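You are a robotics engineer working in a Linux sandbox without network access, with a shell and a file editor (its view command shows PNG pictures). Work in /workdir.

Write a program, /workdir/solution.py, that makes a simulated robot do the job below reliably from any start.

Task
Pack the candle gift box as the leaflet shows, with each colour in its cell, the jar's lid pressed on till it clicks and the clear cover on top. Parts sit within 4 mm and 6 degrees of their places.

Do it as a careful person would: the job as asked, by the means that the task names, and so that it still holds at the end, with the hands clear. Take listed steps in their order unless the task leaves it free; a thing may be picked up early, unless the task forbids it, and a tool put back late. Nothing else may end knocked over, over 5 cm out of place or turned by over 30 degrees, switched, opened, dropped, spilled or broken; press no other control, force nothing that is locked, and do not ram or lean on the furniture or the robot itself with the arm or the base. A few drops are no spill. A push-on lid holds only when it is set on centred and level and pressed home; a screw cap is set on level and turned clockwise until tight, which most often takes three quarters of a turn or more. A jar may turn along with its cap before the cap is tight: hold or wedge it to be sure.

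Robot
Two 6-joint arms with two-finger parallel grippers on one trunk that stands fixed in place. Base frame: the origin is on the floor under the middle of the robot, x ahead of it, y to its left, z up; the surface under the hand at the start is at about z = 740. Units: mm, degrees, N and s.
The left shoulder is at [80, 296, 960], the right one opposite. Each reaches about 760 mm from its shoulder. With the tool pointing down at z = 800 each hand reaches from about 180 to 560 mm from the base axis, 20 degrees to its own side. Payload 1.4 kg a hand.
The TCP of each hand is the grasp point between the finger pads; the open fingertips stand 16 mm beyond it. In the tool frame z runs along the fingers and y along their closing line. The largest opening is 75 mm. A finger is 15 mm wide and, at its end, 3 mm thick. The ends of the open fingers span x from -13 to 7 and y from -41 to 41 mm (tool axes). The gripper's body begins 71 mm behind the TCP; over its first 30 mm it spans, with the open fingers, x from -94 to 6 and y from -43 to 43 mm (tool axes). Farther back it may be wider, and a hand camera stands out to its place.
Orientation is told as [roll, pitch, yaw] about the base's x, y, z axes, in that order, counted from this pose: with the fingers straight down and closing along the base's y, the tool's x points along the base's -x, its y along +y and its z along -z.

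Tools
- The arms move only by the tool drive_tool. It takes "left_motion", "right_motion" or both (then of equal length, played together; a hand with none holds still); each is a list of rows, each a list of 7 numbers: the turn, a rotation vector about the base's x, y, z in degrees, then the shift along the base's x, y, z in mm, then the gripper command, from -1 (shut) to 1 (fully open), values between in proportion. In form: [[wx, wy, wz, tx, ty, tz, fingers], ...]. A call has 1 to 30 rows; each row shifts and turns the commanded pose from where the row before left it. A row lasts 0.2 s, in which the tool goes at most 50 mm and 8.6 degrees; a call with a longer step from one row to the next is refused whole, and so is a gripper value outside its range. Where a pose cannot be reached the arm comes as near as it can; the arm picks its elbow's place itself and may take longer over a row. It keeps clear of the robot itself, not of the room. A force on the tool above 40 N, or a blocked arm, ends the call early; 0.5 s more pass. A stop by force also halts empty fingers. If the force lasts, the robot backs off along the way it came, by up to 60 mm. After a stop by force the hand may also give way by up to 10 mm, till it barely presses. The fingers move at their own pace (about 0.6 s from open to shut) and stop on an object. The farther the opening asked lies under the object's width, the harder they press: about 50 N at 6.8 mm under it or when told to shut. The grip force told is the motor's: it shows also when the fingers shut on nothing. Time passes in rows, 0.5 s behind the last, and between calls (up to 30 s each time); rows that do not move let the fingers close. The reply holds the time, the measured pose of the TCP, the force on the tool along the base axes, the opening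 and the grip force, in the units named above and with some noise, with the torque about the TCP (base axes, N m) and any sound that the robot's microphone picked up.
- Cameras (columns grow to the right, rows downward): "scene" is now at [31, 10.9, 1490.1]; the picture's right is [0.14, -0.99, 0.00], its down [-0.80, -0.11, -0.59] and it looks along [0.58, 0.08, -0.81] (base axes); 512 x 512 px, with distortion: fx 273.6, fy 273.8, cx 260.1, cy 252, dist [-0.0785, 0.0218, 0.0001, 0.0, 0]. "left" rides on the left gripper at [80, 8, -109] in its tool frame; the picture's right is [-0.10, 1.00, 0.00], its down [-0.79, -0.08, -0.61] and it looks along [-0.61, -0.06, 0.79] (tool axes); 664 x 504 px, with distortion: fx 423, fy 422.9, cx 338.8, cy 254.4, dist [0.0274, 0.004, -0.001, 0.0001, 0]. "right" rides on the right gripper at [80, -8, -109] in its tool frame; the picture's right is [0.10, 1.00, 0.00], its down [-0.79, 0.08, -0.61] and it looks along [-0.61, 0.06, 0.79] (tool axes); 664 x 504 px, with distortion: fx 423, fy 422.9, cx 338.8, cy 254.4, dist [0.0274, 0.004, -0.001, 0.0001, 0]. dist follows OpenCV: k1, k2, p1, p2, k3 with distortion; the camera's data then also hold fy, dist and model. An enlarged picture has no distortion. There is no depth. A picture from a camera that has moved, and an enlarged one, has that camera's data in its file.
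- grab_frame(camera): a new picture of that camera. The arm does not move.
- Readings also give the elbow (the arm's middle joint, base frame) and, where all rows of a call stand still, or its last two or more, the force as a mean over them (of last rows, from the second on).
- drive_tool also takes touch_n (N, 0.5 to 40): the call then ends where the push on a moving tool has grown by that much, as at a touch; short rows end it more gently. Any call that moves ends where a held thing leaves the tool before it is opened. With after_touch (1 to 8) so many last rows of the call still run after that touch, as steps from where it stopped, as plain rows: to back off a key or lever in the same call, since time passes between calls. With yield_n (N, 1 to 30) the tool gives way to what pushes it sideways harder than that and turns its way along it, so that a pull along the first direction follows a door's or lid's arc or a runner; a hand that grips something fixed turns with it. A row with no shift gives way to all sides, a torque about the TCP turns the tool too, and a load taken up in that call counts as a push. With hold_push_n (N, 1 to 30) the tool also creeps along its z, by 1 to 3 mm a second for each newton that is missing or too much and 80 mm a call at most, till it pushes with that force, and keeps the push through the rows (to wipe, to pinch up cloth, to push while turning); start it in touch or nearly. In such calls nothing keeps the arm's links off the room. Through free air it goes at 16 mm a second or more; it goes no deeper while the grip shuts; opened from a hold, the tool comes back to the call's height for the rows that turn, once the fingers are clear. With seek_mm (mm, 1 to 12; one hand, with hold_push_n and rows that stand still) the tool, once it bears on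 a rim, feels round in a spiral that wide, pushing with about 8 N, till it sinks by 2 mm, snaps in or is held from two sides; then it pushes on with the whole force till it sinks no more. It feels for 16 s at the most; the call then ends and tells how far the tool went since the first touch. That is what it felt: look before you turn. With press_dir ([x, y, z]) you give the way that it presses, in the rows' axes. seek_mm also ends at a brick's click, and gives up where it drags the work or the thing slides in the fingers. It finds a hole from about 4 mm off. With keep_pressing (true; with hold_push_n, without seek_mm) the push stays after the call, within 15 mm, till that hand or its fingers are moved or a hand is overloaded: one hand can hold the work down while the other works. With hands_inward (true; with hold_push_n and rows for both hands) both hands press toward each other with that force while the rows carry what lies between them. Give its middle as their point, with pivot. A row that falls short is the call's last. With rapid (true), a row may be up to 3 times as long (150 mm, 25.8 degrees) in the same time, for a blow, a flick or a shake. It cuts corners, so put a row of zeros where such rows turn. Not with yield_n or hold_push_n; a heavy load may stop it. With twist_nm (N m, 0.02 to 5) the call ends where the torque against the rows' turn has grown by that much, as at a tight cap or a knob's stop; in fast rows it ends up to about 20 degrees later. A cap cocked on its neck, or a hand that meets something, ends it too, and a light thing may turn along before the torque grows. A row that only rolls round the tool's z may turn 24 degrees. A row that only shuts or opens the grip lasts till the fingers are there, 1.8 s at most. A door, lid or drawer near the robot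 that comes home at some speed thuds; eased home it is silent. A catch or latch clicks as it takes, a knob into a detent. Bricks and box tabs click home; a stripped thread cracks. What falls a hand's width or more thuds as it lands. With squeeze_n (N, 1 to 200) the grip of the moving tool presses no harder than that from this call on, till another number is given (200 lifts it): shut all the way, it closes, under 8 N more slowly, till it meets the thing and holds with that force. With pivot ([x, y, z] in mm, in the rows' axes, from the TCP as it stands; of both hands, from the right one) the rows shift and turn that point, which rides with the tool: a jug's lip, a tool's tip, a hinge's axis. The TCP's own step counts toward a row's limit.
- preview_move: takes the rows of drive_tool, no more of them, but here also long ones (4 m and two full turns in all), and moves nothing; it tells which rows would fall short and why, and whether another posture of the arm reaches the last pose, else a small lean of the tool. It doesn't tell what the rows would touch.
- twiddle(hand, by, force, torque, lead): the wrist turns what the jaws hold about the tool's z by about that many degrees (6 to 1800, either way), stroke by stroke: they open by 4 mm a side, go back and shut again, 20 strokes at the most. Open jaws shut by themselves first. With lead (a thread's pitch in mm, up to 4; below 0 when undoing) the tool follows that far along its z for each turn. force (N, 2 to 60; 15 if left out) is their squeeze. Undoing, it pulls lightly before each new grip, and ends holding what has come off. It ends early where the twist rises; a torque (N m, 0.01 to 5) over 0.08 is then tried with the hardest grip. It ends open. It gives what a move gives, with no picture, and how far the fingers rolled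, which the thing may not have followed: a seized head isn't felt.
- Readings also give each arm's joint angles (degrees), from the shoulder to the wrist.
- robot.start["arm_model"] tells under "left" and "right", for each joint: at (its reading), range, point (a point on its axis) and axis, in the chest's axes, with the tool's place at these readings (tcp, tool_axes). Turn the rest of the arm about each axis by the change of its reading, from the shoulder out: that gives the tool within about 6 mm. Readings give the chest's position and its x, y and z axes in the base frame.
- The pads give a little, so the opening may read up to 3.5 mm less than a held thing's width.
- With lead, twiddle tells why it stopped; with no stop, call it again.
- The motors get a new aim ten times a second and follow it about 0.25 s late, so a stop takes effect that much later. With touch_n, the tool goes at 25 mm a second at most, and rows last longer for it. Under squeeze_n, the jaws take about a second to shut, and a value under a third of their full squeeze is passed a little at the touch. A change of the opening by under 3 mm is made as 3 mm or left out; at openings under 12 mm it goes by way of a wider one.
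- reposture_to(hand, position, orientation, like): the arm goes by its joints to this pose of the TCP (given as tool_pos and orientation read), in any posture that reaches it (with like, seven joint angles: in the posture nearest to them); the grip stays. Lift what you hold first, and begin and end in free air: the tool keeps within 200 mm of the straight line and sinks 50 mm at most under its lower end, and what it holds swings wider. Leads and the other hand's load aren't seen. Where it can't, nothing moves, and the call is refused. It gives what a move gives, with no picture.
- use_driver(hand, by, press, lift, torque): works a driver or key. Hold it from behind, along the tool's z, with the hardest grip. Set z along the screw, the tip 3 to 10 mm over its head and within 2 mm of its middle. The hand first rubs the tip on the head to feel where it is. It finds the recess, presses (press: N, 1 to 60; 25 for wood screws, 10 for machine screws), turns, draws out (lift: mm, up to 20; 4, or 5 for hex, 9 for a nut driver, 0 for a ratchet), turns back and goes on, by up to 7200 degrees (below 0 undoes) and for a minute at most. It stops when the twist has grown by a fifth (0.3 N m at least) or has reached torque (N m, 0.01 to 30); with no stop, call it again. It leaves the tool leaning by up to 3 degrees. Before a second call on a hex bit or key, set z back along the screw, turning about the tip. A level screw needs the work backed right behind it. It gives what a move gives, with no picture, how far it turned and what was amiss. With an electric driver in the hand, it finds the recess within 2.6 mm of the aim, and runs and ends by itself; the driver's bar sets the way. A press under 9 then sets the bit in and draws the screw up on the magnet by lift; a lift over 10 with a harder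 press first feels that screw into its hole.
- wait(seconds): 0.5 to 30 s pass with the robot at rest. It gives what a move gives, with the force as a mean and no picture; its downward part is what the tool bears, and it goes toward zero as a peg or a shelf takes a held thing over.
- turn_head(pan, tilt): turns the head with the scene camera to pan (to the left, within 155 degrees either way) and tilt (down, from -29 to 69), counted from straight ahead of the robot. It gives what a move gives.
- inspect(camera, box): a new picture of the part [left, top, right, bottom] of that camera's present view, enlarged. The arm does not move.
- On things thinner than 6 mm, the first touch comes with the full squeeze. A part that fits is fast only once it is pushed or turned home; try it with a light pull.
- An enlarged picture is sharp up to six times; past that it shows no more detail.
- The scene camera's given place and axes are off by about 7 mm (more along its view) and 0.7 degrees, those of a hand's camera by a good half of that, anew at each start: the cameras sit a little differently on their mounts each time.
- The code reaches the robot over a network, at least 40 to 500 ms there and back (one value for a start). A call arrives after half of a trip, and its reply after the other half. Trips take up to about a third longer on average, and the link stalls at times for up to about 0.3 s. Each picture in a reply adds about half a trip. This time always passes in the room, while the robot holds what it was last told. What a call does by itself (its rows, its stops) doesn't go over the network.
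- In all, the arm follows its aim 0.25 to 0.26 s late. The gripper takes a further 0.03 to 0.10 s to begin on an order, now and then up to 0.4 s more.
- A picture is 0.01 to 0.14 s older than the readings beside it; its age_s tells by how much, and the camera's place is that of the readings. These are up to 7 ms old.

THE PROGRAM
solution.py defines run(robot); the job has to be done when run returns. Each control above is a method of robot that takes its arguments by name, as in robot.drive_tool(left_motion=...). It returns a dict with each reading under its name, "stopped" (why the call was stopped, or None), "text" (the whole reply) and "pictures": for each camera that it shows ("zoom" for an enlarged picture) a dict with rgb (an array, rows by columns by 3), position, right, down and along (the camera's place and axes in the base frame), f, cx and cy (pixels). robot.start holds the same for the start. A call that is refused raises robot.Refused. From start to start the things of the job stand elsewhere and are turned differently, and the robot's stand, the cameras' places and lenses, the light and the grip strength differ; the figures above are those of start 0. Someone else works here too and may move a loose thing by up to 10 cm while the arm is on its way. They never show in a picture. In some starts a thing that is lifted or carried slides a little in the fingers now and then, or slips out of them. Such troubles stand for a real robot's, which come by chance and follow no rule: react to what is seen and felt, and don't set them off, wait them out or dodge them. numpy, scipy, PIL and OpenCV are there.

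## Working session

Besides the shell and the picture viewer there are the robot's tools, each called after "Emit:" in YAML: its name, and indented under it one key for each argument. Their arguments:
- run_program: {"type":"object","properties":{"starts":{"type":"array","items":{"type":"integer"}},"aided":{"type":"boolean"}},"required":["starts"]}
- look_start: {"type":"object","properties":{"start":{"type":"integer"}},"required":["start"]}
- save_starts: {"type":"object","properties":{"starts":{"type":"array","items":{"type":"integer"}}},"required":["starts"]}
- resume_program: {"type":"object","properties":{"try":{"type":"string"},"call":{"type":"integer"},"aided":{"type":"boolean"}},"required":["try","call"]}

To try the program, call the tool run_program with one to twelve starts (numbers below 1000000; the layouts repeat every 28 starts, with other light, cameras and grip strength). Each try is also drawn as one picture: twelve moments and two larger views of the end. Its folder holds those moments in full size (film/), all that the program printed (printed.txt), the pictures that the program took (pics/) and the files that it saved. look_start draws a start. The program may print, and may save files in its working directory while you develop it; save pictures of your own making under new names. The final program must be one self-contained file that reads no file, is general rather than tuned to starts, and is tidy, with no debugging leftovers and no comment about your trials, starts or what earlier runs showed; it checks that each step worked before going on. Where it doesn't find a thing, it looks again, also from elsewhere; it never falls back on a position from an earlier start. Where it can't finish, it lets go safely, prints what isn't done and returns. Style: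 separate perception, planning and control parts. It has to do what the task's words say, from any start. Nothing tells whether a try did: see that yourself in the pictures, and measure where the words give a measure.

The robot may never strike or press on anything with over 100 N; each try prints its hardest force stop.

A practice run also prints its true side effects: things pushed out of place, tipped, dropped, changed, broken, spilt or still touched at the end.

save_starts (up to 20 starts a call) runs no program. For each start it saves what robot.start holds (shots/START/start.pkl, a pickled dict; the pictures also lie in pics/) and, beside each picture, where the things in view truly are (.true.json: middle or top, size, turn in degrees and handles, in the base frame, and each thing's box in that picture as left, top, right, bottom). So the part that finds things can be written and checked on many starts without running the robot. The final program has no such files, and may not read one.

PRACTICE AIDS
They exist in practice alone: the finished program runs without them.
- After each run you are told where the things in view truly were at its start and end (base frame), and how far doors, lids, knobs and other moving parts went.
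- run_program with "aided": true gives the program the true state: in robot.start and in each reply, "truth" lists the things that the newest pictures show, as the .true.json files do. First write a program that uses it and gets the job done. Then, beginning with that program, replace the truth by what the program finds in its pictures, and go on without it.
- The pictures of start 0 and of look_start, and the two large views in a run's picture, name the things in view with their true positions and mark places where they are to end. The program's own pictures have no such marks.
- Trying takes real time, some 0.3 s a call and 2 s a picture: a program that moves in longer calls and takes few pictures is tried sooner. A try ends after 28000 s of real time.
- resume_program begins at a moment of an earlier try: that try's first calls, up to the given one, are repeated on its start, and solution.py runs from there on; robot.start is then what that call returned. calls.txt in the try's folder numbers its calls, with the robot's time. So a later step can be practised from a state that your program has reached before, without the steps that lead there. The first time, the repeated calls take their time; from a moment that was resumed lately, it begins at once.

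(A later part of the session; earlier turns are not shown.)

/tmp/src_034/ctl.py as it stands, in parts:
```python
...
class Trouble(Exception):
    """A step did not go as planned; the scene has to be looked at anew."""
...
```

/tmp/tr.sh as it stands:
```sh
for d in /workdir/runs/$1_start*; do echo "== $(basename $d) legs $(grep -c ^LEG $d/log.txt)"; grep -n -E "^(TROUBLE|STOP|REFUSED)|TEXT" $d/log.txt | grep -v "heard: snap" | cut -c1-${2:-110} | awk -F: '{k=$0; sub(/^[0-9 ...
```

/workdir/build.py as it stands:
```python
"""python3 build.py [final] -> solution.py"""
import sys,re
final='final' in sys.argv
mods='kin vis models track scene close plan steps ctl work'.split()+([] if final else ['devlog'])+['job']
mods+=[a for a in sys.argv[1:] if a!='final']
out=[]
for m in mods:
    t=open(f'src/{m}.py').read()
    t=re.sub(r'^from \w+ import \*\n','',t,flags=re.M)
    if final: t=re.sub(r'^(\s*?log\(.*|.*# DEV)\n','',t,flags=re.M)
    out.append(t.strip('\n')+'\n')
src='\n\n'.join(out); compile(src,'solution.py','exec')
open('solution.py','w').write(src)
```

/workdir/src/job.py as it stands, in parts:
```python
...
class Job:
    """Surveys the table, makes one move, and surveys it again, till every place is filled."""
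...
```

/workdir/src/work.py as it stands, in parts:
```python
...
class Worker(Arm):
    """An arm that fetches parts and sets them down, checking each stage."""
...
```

```bash
cd /workdir; bash /tmp/tr.sh 035; for d in runs/035_start*; do echo == $d; awk '/^LEG [0-9]+ cover/{f=1} f' $d/log.txt | grep -E "^LEG|gripped|load|TROUBLE|sight" | cut -c1-130; done
cat > src/giveup.py <<'E'
_all_steps = leaflet_steps
WHICH = [None]
def leaflet_steps(scene):
    steps = _all_steps(scene)
    return [steps[WHICH[0]]]
def box_pull(scene, trackers): return None
PATIENCE = 1
def _fail(self, *a): raise Trouble("forced")
Worker.place = _fail
_prepare = Job.prepare
def _prep(self):
    WHICH[0] = {0: -1, 1: -2, 2: 2, 3: 0, 4: 3, 5: -1}[int(round(self.robot.start["left_tool_pos"][0] * 10)) % 6]
    print("step", WHICH[0])
    _prepare(self)
Job.prepare = _prep
E
python3 build.py giveup
```

```text
== 035_start103 legs 2
== 035_start19 legs 2
== 035_start20 legs 2
== 035_start48 legs 2
== 035_start75 legs 2
109:TROUBLE the cover does not go into its place
== 035_start76 legs 2
== runs/035_start103
LEG 134 cover left cost 31 [695.79 454.27 780.42] -> [557.79  67.79 753.  ] [ 0.79  0.05 -0.61]
   sight v027 cover score 150 share 0.77 surprise 1.3 [ 0.62  0.36 -0.05 -3.83  0.42  1.85]
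   sight v028 cover score 86 share 0.52 surprise 2.1 [-0.1  -0.16  0.24  1.15  0.44  1.96]
   gripped 19.2 [ 0.3   0.34  0.69 -1.1  -0.34  0.44]
   load v029 v030 score 174 share 0.47 surprise 0.4 [-0.03 -0.24  0.32  0.18  0.12 -0.76]
   load v031 v032 score 173 share 0.48 surprise 0.8 [ 0.04  0.07  0.02  0.71  0.07 -0.98]
== runs/035_start19
LEG 124 cover left cost 30 [687.28 446.09 781.08] -> [555.5   59.79 753.  ] [ 0.72  0.06 -0.69]
   sight v027 cover score 133 share 0.76 surprise 0.7 [ 0.55  0.26 -0.02 -2.16  0.68  1.32]
   sight v028 cover score 75 share 0.52 surprise 1.2 [-0.22  0.11  0.13  0.85 -1.73  0.93]
   gripped 19.4 [-0.8   0.11 -0.08  0.36  0.06 -0.06]
   load v029 v030 score 150 share 0.42 surprise 0.8 [ 0.27 -0.42 -0.79  0.9  -0.11 -0.69]
   load v031 v032 score 165 share 0.48 surprise 0.7 [ 0.09 -0.02  0.33  0.85 -0.24 -0.84]
== runs/035_start20
LEG 40 cover left cost 125 [657.99 536.82 777.1 ] -> [524.04 408.46 749.  ] [ 0.72 -0.19 -0.67]
   sight v017 cover score 117 share 0.57 surprise 2.3 [ 0.28  0.34 -0.45 -3.67  0.11  3.75]
   sight v018 cover score 67 share 0.38 surprise 1.6 [ 0.29  0.02 -0.37  0.23 -0.1   1.66]
   gripped 24.2 [ 0.01  0.91 -0.04 -2.12 -1.48 -2.33]
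   load v019 None score 75 share 0.43 surprise 0.0 [-0.04  0.01 -0.03  0.08 -0.04 -0.22]
   load v020 None score 71 share 0.41 surprise 0.0 [-0.    0.02 -0.06  0.01 -0.01 -0.07]
LEG 103 cover left cost 16 [528.25 410.26 785.  ] -> [533.58  58.05 753.  ] [ 0.6  -0.02 -0.8 ]
   sight v024 cover score 76 share 0.65 surprise 0.7 [ 0.72 -0.27 -0.26 -1.55  2.07 -0.33]
   sight v025 cover score 48 share 0.44 surprise 1.0 [ 0.07  0.47  0.38 -0.14  1.16  0.32]
   gripped 19.2 [-0.51  0.33 -0.05  0.18  0.09 -0.92]
   load v026 v027 score 190 share 0.55 surprise 0.8 [ 0.47 -0.4  -0.29 -0.75  0.16  0.13]
   load v028 v029 score 187 share 0.55 surprise 0.7 [-0.02  0.02  0.25  0.15 -0.24  0.06]
== runs/035_start48
LEG 42 cover left cost 119 [649.4  560.26 776.82] -> [519.25 427.6  749.  ] [ 0.72 -0.16 -0.67]
   sight v017 cover score 133 share 0.63 surprise 1.8 [ 0.39  0.43 -0.4  -2.03 -0.9   3.42]
   sight v018 cover score 69 share 0.40 surprise 3.4 [ 0.   -0.26 -0.69  1.37 -1.68  2.1 ]
   gripped 23.8 [ 0.56  0.96  0.47 -0.98 -0.02 -0.08]
   load v019 None score 89 share 0.49 surprise 0.0 [ 0.    0.    0.   -0.   -0.    0.03]
   load v020 None score 91 share 0.51 surprise 0.0 [-0.06  0.01 -0.    0.06 -0.07 -0.15]
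LEG 111 cover left cost 16 [522.33 425.59 785.  ] -> [539.6   77.61 753.  ] [ 0.6   0.01 -0.8 ]
   sight v024 cover score 92 share 0.77 surprise 0.8 [ 0.81 -0.31 -0.26  1.35  1.46 -0.9 ]
   sight v025 cover score 62 share 0.53 surprise 0.8 [-0.16  0.34  0.14  0.55  0.04  0.88]
   gripped 19.4 [ 0.21  0.89  0.15 -0.78  0.27  0.14]
   load v026 v027 score 201 share 0.60 surprise 0.6 [-0.12 -0.36  0.09  0.73 -0.01 -0.63]
   load v028 v029 score 172 share 0.52 surprise 0.6 [ 0.1  -0.13 -0.04  0.66  0.15 -0.46]
== runs/035_start75
LEG 127 cover left cost 30 [684.78 454.24 780.56] -> [549.19  68.3  753.  ] [ 0.72  0.05 -0.69]
   sight v027 cover score 126 share 0.75 surprise 1.3 [ 0.72  0.35 -0.05 -3.16  0.85  2.02]
   sight v028 cover score 64 share 0.46 surprise 0.3 [-0.15 -0.16  0.18  0.13 -0.59  0.39]
   gripped 19.4 [-0.12 -0.1   0.24 -0.89 -0.64  0.73]
   load v029 v030 score 170 share 0.48 surprise 0.3 [ 0.04 -0.36 -0.22  0.07 -0.08 -0.19]
   load v031 v032 score 164 share 0.48 surprise 0.7 [-0.   -0.02  0.17  0.4  -0.27  0.17]
TROUBLE the cover does not go into its place
   load v036 v037 score 160 share 0.46 surprise 2.2 [ 0.82  1.39 -0.63 -0.45  0.32 -0.2 ]
   load v038 v039 score 156 share 0.45 surprise 0.5 [ 0.08 -0.23 -0.05  0.36 -0.11  0.29]
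== runs/035_start76
LEG 51 cover left cost 122 [654.18 542.67 777.49] -> [521.76 413.4  749.  ] [ 0.72 -0.18 -0.67]
   sight v017 cover score 136 share 0.64 surprise 1.0 [ 0.5   0.19 -0.49 -1.97  0.24  2.28]
   sight v018 cover score 80 share 0.43 surprise 3.0 [ 0.2  -0.41 -0.52  0.88 -1.18  2.03]
   gripped 24.1 [-1.38 -0.74 -0.75 -1.23 -0.26 -1.69]
   load v019 None score 98 share 0.53 surprise 0.0 [ 0.03  0.01 -0.01 -0.06  0.02  0.12]
   load v020 None score 96 share 0.51 surprise 0.0 [ 0.03  0.   -0.01 -0.09  0.02  0.13]
LEG 136 cover left cost 16 [523.35 412.79 785.  ] -> [534.37  62.92 753.  ] [ 0.6 -0.  -0.8]
   sight v024 cover score 93 share 0.80 surprise 0.8 [ 0.82 -0.21 -0.24 -0.02  2.21 -0.92]
   sight v025 cover score 67 share 0.57 surprise 1.4 [-0.04  0.38  0.23  0.85  0.66  1.27]
   gripped 19.3 [-0.14  0.59  0.31  0.29  0.38  0.27]
   load v026 v027 score 208 share 0.60 surprise 0.7 [ 0.18 -0.35 -0.19  0.56  0.06 -0.71]
   load v028 v029 score 221 share 0.65 surprise 1.0 [-0.03  0.13  0.23 -0.31 -0.24  0.2 ]
```

Emit:
run_program:
  starts: [1,2,3,4,8,9,10,11]

```text
start 1: the program ran to its end; ended at 114 s after 59 calls; force stops 0; side effects: none; picture: runs/036_start1/film.png
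truly, at the start (base frame, mm): short card divider middle [433.0, 195.0, 766.0], turned 0.0 degrees; short card divider middle [433.0, 162.0, 766.0], turned 0.0 degrees; long card divider middle [433.0, 129.0, 766.0], turned 0.0 degrees; long card divider middle [433.0, 96.0, 766.0], turned 0.0 degrees; pink tulip gift candle middle [251.0, 1.0, 776.0], turned -148.0 degrees; pink tulip gift candle middle [506.0, -496.0, 760.0], turned 28.0 degrees; green tulip gift candle middle [292.0, -128.0, 776.0], turned 105.0 degrees; green tulip gift candle middle [509.0, -432.0, 776.0], turned 4.0 degrees; orange tulip gift candle middle [464.0, -249.0, 776.0], turned -155.0 degrees; orange tulip gift candle middle [288.0, -231.0, 776.0], turned 127.0 degrees; blue tulip gift candle middle [377.0, -273.0, 776.0], turned 9.0 degrees; blue tulip gift candle middle [468.0, -185.0, 776.0], turned -90.0 degrees; white jar candle middle [383.0, -189.0, 773.0], turned 10.0 degrees; clear box cover middle [509.0, 395.0, 792.0], turned -165.0 degrees; wooden jar lid middle [304.0, -455.0, 755.0], turned 17.0 degrees; gift box board middle [398.0, -10.0, 751.0], turned -90.0 degrees
truly, at the end (base frame, mm): short card divider middle [433.0, 195.0, 766.0], turned 0.0 degrees; short card divider middle [433.0, 162.0, 766.0], turned 0.0 degrees; long card divider middle [433.0, 129.0, 766.0], turned 0.0 degrees; long card divider middle [433.0, 96.0, 766.0], turned 0.0 degrees; pink tulip gift candle middle [251.0, 1.0, 776.0], turned -148.0 degrees; pink tulip gift candle middle [506.0, -496.0, 760.0], turned 28.0 degrees; green tulip gift candle middle [292.0, -128.0, 776.0], turned 105.0 degrees; green tulip gift candle middle [509.0, -432.0, 776.0], turned 4.0 degrees; orange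 tulip gift candle middle [464.0, -249.0, 776.0], turned -155.0 degrees; orange tulip gift candle middle [288.0, -231.0, 776.0], turned 127.0 degrees; blue tulip gift candle middle [377.0, -273.0, 776.0], turned 9.0 degrees; blue tulip gift candle middle [468.0, -185.0, 776.0], turned -90.0 degrees; white jar candle middle [383.0, -189.0, 773.0], turned 10.0 degrees; clear box cover middle [509.0, 395.0, 792.0], turned -165.0 degrees; wooden jar lid middle [288.0, -397.0, 757.0], turned 19.0 degrees
step 3
Stopped: forced.
Not in place: lid

start 2: the program ran to its end; ended at 116 s after 55 calls; force stops 0; side effects: none; picture: runs/036_start2/film.png
truly, at the start (base frame, mm): short card divider middle [483.0, 245.0, 766.0], turned 0.0 degrees; short card divider middle [483.0, 212.0, 766.0], turned 0.0 degrees; long card divider middle [483.0, 179.0, 766.0], turned 0.0 degrees; long card divider middle [483.0, 146.0, 766.0], turned 0.0 degrees; pink tulip gift candle middle [431.0, -330.0, 776.0], turned -10.0 degrees; pink tulip gift candle middle [457.0, -141.0, 776.0], turned -91.0 degrees; green tulip gift candle middle [352.0, -342.0, 776.0], turned 102.0 degrees; green tulip gift candle middle [427.0, -247.0, 776.0], turned -156.0 degrees; orange tulip gift candle middle [391.0, -466.0, 759.0], turned -170.0 degrees; orange tulip gift candle middle [319.0, -253.0, 776.0], turned 56.0 degrees; blue tulip gift candle middle [330.0, 25.0, 776.0], turned -115.0 degrees; blue tulip gift candle middle [518.0, -135.0, 776.0], turned -90.0 degrees; white jar candle middle [281.0, -70.0, 769.0], turned -126.0 degrees; clear box cover middle [408.0, 401.0, 794.0], turned 67.0 degrees; wooden jar lid middle [478.0, -411.0, 754.0], turned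 153.0 degrees; gift box board middle [448.0, 40.0, 751.0], turned -90.0 degrees
truly, at the end (base frame, mm): short card divider middle [483.0, 245.0, 766.0], turned 0.0 degrees; short card divider middle [483.0, 212.0, 766.0], turned 0.0 degrees; long card divider middle [483.0, 179.0, 766.0], turned 0.0 degrees; long card divider middle [483.0, 146.0, 766.0], turned 0.0 degrees; pink tulip gift candle middle [431.0, -330.0, 776.0], turned -10.0 degrees; pink tulip gift candle middle [457.0, -141.0, 776.0], turned -91.0 degrees; green tulip gift candle middle [352.0, -342.0, 776.0], turned 102.0 degrees; green tulip gift candle middle [427.0, -247.0, 776.0], turned -156.0 degrees; orange tulip gift candle middle [391.0, -466.0, 759.0], turned -170.0 degrees; orange tulip gift candle middle [319.0, -253.0, 776.0], turned 56.0 degrees; blue tulip gift candle middle [330.0, 25.0, 776.0], turned -115.0 degrees; blue tulip gift candle middle [518.0, -135.0, 776.0], turned -90.0 degrees; white jar candle middle [341.0, -169.0, 773.0], turned -115.0 degrees; clear box cover middle [408.0, 401.0, 794.0], turned 67.0 degrees; wooden jar lid middle [478.0, -411.0, 754.0], turned 153.0 degrees
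step 2
Stopped: forced.
Not in place: jar

start 3: the program ran to its end; ended at 106 s after 55 calls; force stops 0; side effects: none; picture: runs/036_start3/film.png
truly, at the start (base frame, mm): short card divider middle [483.0, 195.0, 766.0], turned 0.0 degrees; short card divider middle [483.0, 162.0, 766.0], turned 0.0 degrees; long card divider middle [483.0, 129.0, 766.0], turned 0.0 degrees; long card divider middle [483.0, 96.0, 766.0], turned 0.0 degrees; pink tulip gift candle middle [410.0, -185.0, 776.0], turned -39.0 degrees; pink tulip gift candle middle [275.0, -100.0, 767.0], turned -166.0 degrees; green tulip gift candle middle [280.0, -199.0, 767.0], turned -152.0 degrees; green tulip gift candle middle [349.0, -277.0, 776.0], turned 22.0 degrees; orange tulip gift candle middle [456.0, -418.0, 776.0], turned -90.0 degrees; orange tulip gift candle middle [381.0, -438.0, 776.0], turned -56.0 degrees; blue tulip gift candle middle [277.0, -398.0, 767.0], turned -153.0 degrees; blue tulip gift candle middle [514.0, -305.0, 776.0], turned 112.0 degrees; white jar candle middle [438.0, -261.0, 773.0], turned -90.0 degrees; clear box cover middle [481.0, 360.0, 794.0], turned 157.0 degrees; wooden jar lid middle [542.0, -413.0, 757.0], turned 131.0 degrees
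truly, at the end (base frame, mm): short card divider middle [483.0, 195.0, 766.0], turned 0.0 degrees; short card divider middle [483.0, 162.0, 766.0], turned 0.0 degrees; long card divider middle [483.0, 129.0, 766.0], turned 0.0 degrees; long card divider middle [483.0, 96.0, 766.0], turned 0.0 degrees; pink tulip gift candle middle [410.0, -185.0, 776.0], turned -39.0 degrees; pink tulip gift candle middle [275.0, -100.0, 767.0], turned -166.0 degrees; green tulip gift candle middle [280.0, -199.0, 767.0], turned -152.0 degrees; green tulip gift candle middle [349.0, -277.0, 776.0], turned 22.0 degrees; orange tulip gift candle middle [456.0, -418.0, 776.0], turned -90.0 degrees; orange tulip gift candle middle [381.0, -438.0, 776.0], turned -56.0 degrees; blue tulip gift candle middle [277.0, -398.0, 767.0], turned -153.0 degrees; blue tulip gift candle middle [514.0, -305.0, 776.0], turned 112.0 degrees; white jar candle middle [438.0, -261.0, 773.0], turned -90.0 degrees; clear box cover middle [422.0, 308.0, 794.0], turned 91.0 degrees; wooden jar lid middle [542.0, -413.0, 757.0], turned 131.0 degrees
step -1
Stopped: forced.
Not in place: cover

start 4: the program ran to its end; ended at 107 s after 54 calls; force stops 0; side effects: none; picture: runs/036_start4/film.png
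truly, at the start (base frame, mm): short card divider middle [433.0, 195.0, 766.0], turned 0.0 degrees; short card divider middle [433.0, 162.0, 766.0], turned 0.0 degrees; long card divider middle [433.0, 129.0, 766.0], turned 0.0 degrees; long card divider middle [433.0, 96.0, 766.0], turned 0.0 degrees; pink tulip gift candle middle [305.0, -333.0, 776.0], turned 77.0 degrees; pink tulip gift candle middle [532.0, -400.0, 776.0], turned 0.0 degrees; green tulip gift candle middle [288.0, -35.0, 776.0], turned -71.0 degrees; green tulip gift candle middle [253.0, -112.0, 776.0], turned 29.0 degrees; orange tulip gift candle middle [432.0, -422.0, 776.0], turned -136.0 degrees; orange tulip gift candle middle [352.0, -417.0, 776.0], turned 109.0 degrees; blue tulip gift candle middle [225.0, -331.0, 767.0], turned -102.0 degrees; blue tulip gift candle middle [434.0, -175.0, 776.0], turned 114.0 degrees; white jar candle middle [223.0, -230.0, 768.0], turned 127.0 degrees; clear box cover middle [361.0, 372.0, 794.0], turned 90.0 degrees; wooden jar lid middle [379.0, -264.0, 757.0], turned -82.0 degrees; shallow pink gift box middle [433.0, -35.0, 768.0], turned -90.0 degrees
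truly, at the end (base frame, mm): short card divider middle [433.0, 195.0, 766.0], turned 0.0 degrees; short card divider middle [433.0, 162.0, 766.0], turned 0.0 degrees; long card divider middle [433.0, 129.0, 766.0], turned 0.0 degrees; long card divider middle [433.0, 96.0, 766.0], turned 0.0 degrees; pink tulip gift candle middle [305.0, -333.0, 776.0], turned 77.0 degrees; pink tulip gift candle middle [532.0, -400.0, 776.0], turned 0.0 degrees; green tulip gift candle middle [288.0, -35.0, 776.0], turned -71.0 degrees; green tulip gift candle middle [253.0, -112.0, 776.0], turned 29.0 degrees; orange tulip gift candle middle [291.0, -400.0, 776.0], turned 179.0 degrees; orange tulip gift candle middle [352.0, -417.0, 776.0], turned 109.0 degrees; blue tulip gift candle middle [225.0, -331.0, 767.0], turned -102.0 degrees; blue tulip gift candle middle [434.0, -175.0, 776.0], turned 114.0 degrees; white jar candle middle [223.0, -230.0, 768.0], turned 127.0 degrees; clear box cover middle [361.0, 372.0, 794.0], turned 90.0 degrees; wooden jar lid middle [379.0, -264.0, 757.0], turned -82.0 degrees
step -2
Stopped: forced.
Not in place: orange tulip, green tulip, pink tulip, blue tulip, blue tulip, pink tulip, green tulip, orange tulip

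start 8: the program ran to its end; ended at 100 s after 54 calls; force stops 0; side effects: none; picture: runs/036_start8/film.png
truly, at the start (base frame, mm): short card divider middle [533.0, 295.0, 766.0], turned 0.0 degrees; short card divider middle [533.0, 262.0, 766.0], turned 0.0 degrees; long card divider middle [533.0, 229.0, 766.0], turned 0.0 degrees; long card divider middle [533.0, 196.0, 766.0], turned 0.0 degrees; pink tulip gift candle middle [565.0, -105.0, 776.0], turned -2.0 degrees; pink tulip gift candle middle [576.0, -336.0, 776.0], turned -61.0 degrees; green tulip gift candle middle [325.0, 16.0, 767.0], turned -171.0 degrees; green tulip gift candle middle [402.0, -345.0, 776.0], turned -62.0 degrees; orange tulip gift candle middle [580.0, -266.0, 776.0], turned 167.0 degrees; orange tulip gift candle middle [418.0, -240.0, 776.0], turned -149.0 degrees; blue tulip gift candle middle [494.0, -237.0, 776.0], turned 97.0 degrees; blue tulip gift candle middle [352.0, 88.0, 776.0], turned 150.0 degrees; white jar candle middle [488.0, -161.0, 773.0], turned -90.0 degrees; clear box cover middle [482.0, 501.0, 794.0], turned -115.0 degrees; wooden jar lid middle [493.0, -80.0, 757.0], turned 44.0 degrees
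truly, at the end (base frame, mm): short card divider middle [533.0, 295.0, 766.0], turned 0.0 degrees; short card divider middle [533.0, 262.0, 766.0], turned 0.0 degrees; long card divider middle [533.0, 229.0, 766.0], turned 0.0 degrees; long card divider middle [533.0, 196.0, 766.0], turned 0.0 degrees; pink tulip gift candle middle [565.0, -105.0, 776.0], turned -2.0 degrees; pink tulip gift candle middle [576.0, -336.0, 776.0], turned -61.0 degrees; green tulip gift candle middle [325.0, 16.0, 767.0], turned -171.0 degrees; green tulip gift candle middle [402.0, -345.0, 776.0], turned -62.0 degrees; orange tulip gift candle middle [580.0, -266.0, 776.0], turned 167.0 degrees; orange tulip gift candle middle [418.0, -240.0, 776.0], turned -149.0 degrees; blue tulip gift candle middle [494.0, -237.0, 776.0], turned 97.0 degrees; blue tulip gift candle middle [352.0, 88.0, 776.0], turned 150.0 degrees; white jar candle middle [488.0, -161.0, 773.0], turned -90.0 degrees; clear box cover middle [470.0, 415.0, 794.0], turned -179.0 degrees; wooden jar lid middle [493.0, -80.0, 757.0], turned 44.0 degrees
step -1
Stopped: forced.
Not in place: cover

start 9: the program ran to its end; ended at 105 s after 56 calls; force stops 0; side effects: none; picture: runs/036_start9/film.png
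truly, at the start (base frame, mm): short card divider middle [483.0, 295.0, 766.0], turned 0.0 degrees; short card divider middle [483.0, 262.0, 766.0], turned 0.0 degrees; long card divider middle [483.0, 229.0, 766.0], turned 0.0 degrees; long card divider middle [483.0, 196.0, 766.0], turned 0.0 degrees; pink tulip gift candle middle [505.0, -151.0, 776.0], turned -101.0 degrees; pink tulip gift candle middle [304.0, 16.0, 776.0], turned -26.0 degrees; green tulip gift candle middle [438.0, -85.0, 776.0], turned -90.0 degrees; green tulip gift candle middle [420.0, -276.0, 776.0], turned 96.0 degrees; orange tulip gift candle middle [509.0, -403.0, 759.0], turned -20.0 degrees; orange tulip gift candle middle [319.0, -187.0, 776.0], turned -61.0 degrees; blue tulip gift candle middle [332.0, -346.0, 776.0], turned 123.0 degrees; blue tulip gift candle middle [518.0, -85.0, 776.0], turned -90.0 degrees; white jar candle middle [492.0, -221.0, 773.0], turned -102.0 degrees; clear box cover middle [507.0, 513.0, 792.0], turned -92.0 degrees; wooden jar lid middle [287.0, -62.0, 753.0], turned -94.0 degrees
truly, at the end (base frame, mm): short card divider middle [483.0, 295.0, 766.0], turned 0.0 degrees; short card divider middle [483.0, 262.0, 766.0], turned 0.0 degrees; long card divider middle [483.0, 229.0, 766.0], turned 0.0 degrees; long card divider middle [483.0, 196.0, 766.0], turned 0.0 degrees; pink tulip gift candle middle [505.0, -151.0, 776.0], turned -101.0 degrees; pink tulip gift candle middle [304.0, 16.0, 776.0], turned -26.0 degrees; green tulip gift candle middle [438.0, -85.0, 776.0], turned -90.0 degrees; green tulip gift candle middle [420.0, -276.0, 776.0], turned 96.0 degrees; orange tulip gift candle middle [509.0, -403.0, 759.0], turned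 -20.0 degrees; orange tulip gift candle middle [319.0, -187.0, 776.0], turned -61.0 degrees; blue tulip gift candle middle [332.0, -346.0, 776.0], turned 123.0 degrees; blue tulip gift candle middle [518.0, -85.0, 776.0], turned -90.0 degrees; white jar candle middle [492.0, -221.0, 773.0], turned -102.0 degrees; clear box cover middle [421.0, 413.0, 794.0], turned -179.0 degrees; wooden jar lid middle [286.0, -62.0, 753.0], turned -94.0 degrees
step -1
Stopped: forced.
Not in place: cover

start 10: the program ran to its end; ended at 112 s after 54 calls; force stops 0; side effects: none; picture: runs/036_start10/film.png
truly, at the start (base frame, mm): short card divider middle [483.0, 245.0, 766.0], turned 0.0 degrees; short card divider middle [483.0, 212.0, 766.0], turned 0.0 degrees; long card divider middle [483.0, 179.0, 766.0], turned 0.0 degrees; long card divider middle [483.0, 146.0, 766.0], turned 0.0 degrees; pink tulip gift candle middle [334.0, -111.0, 776.0], turned -65.0 degrees; pink tulip gift candle middle [370.0, -352.0, 776.0], turned 106.0 degrees; green tulip gift candle middle [278.0, -376.0, 767.0], turned -12.0 degrees; green tulip gift candle middle [594.0, -352.0, 776.0], turned -17.0 degrees; orange tulip gift candle middle [427.0, -271.0, 776.0], turned 56.0 degrees; orange tulip gift candle middle [440.0, -149.0, 776.0], turned 165.0 degrees; blue tulip gift candle middle [331.0, -226.0, 776.0], turned -47.0 degrees; blue tulip gift candle middle [518.0, -135.0, 776.0], turned -90.0 degrees; white jar candle middle [519.0, -202.0, 773.0], turned -39.0 degrees; clear box cover middle [419.0, 445.0, 794.0], turned 144.0 degrees; wooden jar lid middle [482.0, -355.0, 757.0], turned 49.0 degrees; shallow pink gift box middle [483.0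, 15.0, 768.0], turned -90.0 degrees
truly, at the end (base frame, mm): short card divider middle [483.0, 245.0, 766.0], turned 0.0 degrees; short card divider middle [489.0, 212.0, 766.0], turned 0.0 degrees; long card divider middle [483.0, 179.0, 766.0], turned 0.0 degrees; long card divider middle [483.0, 146.0, 766.0], turned 0.0 degrees; pink tulip gift candle middle [334.0, -111.0, 776.0], turned -66.0 degrees; pink tulip gift candle middle [370.0, -352.0, 776.0], turned 106.0 degrees; green tulip gift candle middle [278.0, -376.0, 767.0], turned -12.0 degrees; green tulip gift candle middle [594.0, -352.0, 776.0], turned -17.0 degrees; orange tulip gift candle middle [427.0, -271.0, 776.0], turned 56.0 degrees; orange tulip gift candle middle [440.0, -149.0, 776.0], turned 165.0 degrees; blue tulip gift candle middle [331.0, -226.0, 776.0], turned -47.0 degrees; blue tulip gift candle middle [518.0, -135.0, 776.0], turned -90.0 degrees; white jar candle middle [519.0, -202.0, 773.0], turned -39.0 degrees; clear box cover middle [419.0, 445.0, 794.0], turned 144.0 degrees; wooden jar lid middle [482.0, -355.0, 757.0], turned 49.0 degrees
step 0
Stopped: forced.
Not in place: short divider, short divider

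start 11: the program ran to its end; ended at 126 s after 54 calls; force stops 0; side effects: none; picture: runs/036_start11/film.png
truly, at the start (base frame, mm): short card divider middle [533.0, 295.0, 766.0], turned 0.0 degrees; short card divider middle [533.0, 262.0, 766.0], turned 0.0 degrees; long card divider middle [533.0, 229.0, 766.0], turned 0.0 degrees; pink tulip gift candle middle [391.0, -124.0, 776.0], turned -121.0 degrees; pink tulip gift candle middle [568.0, -161.0, 776.0], turned -90.0 degrees; green tulip gift candle middle [440.0, -321.0, 776.0], turned -42.0 degrees; green tulip gift candle middle [448.0, -238.0, 776.0], turned -164.0 degrees; orange tulip gift candle middle [568.0, -237.0, 776.0], turned -90.0 degrees; orange tulip gift candle middle [544.0, -305.0, 776.0], turned -87.0 degrees; blue tulip gift candle middle [363.0, -241.0, 776.0], turned 43.0 degrees; blue tulip gift candle middle [554.0, -94.0, 776.0], turned 168.0 degrees; white jar candle middle [473.0, -141.0, 773.0], turned 149.0 degrees; clear box cover middle [542.0, 453.0, 794.0], turned 60.0 degrees; wooden jar lid middle [657.0, -273.0, 754.0], turned 47.0 degrees; gift box board middle [498.0, 90.0, 751.0], turned -90.0 degrees; shallow pink gift box middle [533.0, 65.0, 768.0], turned -90.0 degrees
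truly, at the end (base frame, mm): short card divider middle [533.0, 295.0, 766.0], turned 0.0 degrees; short card divider middle [533.0, 262.0, 766.0], turned 0.0 degrees; long card divider middle [533.0, 229.0, 766.0], turned 0.0 degrees; long card divider middle [533.0, 196.0, 766.0], turned 0.0 degrees; pink tulip gift candle middle [391.0, -124.0, 776.0], turned -121.0 degrees; pink tulip gift candle middle [568.0, -161.0, 776.0], turned -90.0 degrees; green tulip gift candle middle [440.0, -321.0, 776.0], turned -42.0 degrees; green tulip gift candle middle [448.0, -238.0, 776.0], turned -163.0 degrees; orange tulip gift candle middle [568.0, -237.0, 776.0], turned -90.0 degrees; orange tulip gift candle middle [395.0, -57.0, 776.0], turned -124.0 degrees; blue tulip gift candle middle [363.0, -241.0, 776.0], turned 43.0 degrees; blue tulip gift candle middle [554.0, -94.0, 776.0], turned 169.0 degrees; white jar candle middle [473.0, -141.0, 773.0], turned 149.0 degrees; clear box cover middle [542.0, 453.0, 794.0], turned 60.0 degrees; wooden jar lid middle [657.0, -273.0, 754.0], turned 47.0 degrees
step -2
Stopped: forced.
Not in place: orange tulip, green tulip, pink tulip, blue tulip, blue tulip, pink tulip, green tulip, orange tulip
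```

```bash
cd /workdir; python3 build.py final; python3 /tmp/lint.py | cut -c1-200; cp solution.py /tmp/final_037.py; cp -r src /tmp/src_037
```

```text
unused local board_edges eye
unused local leaflet_edges eye
unused def run
attrs never read set()
undefined set()
2666 lines; >120: 0 >130: 0 max 120
[]
```

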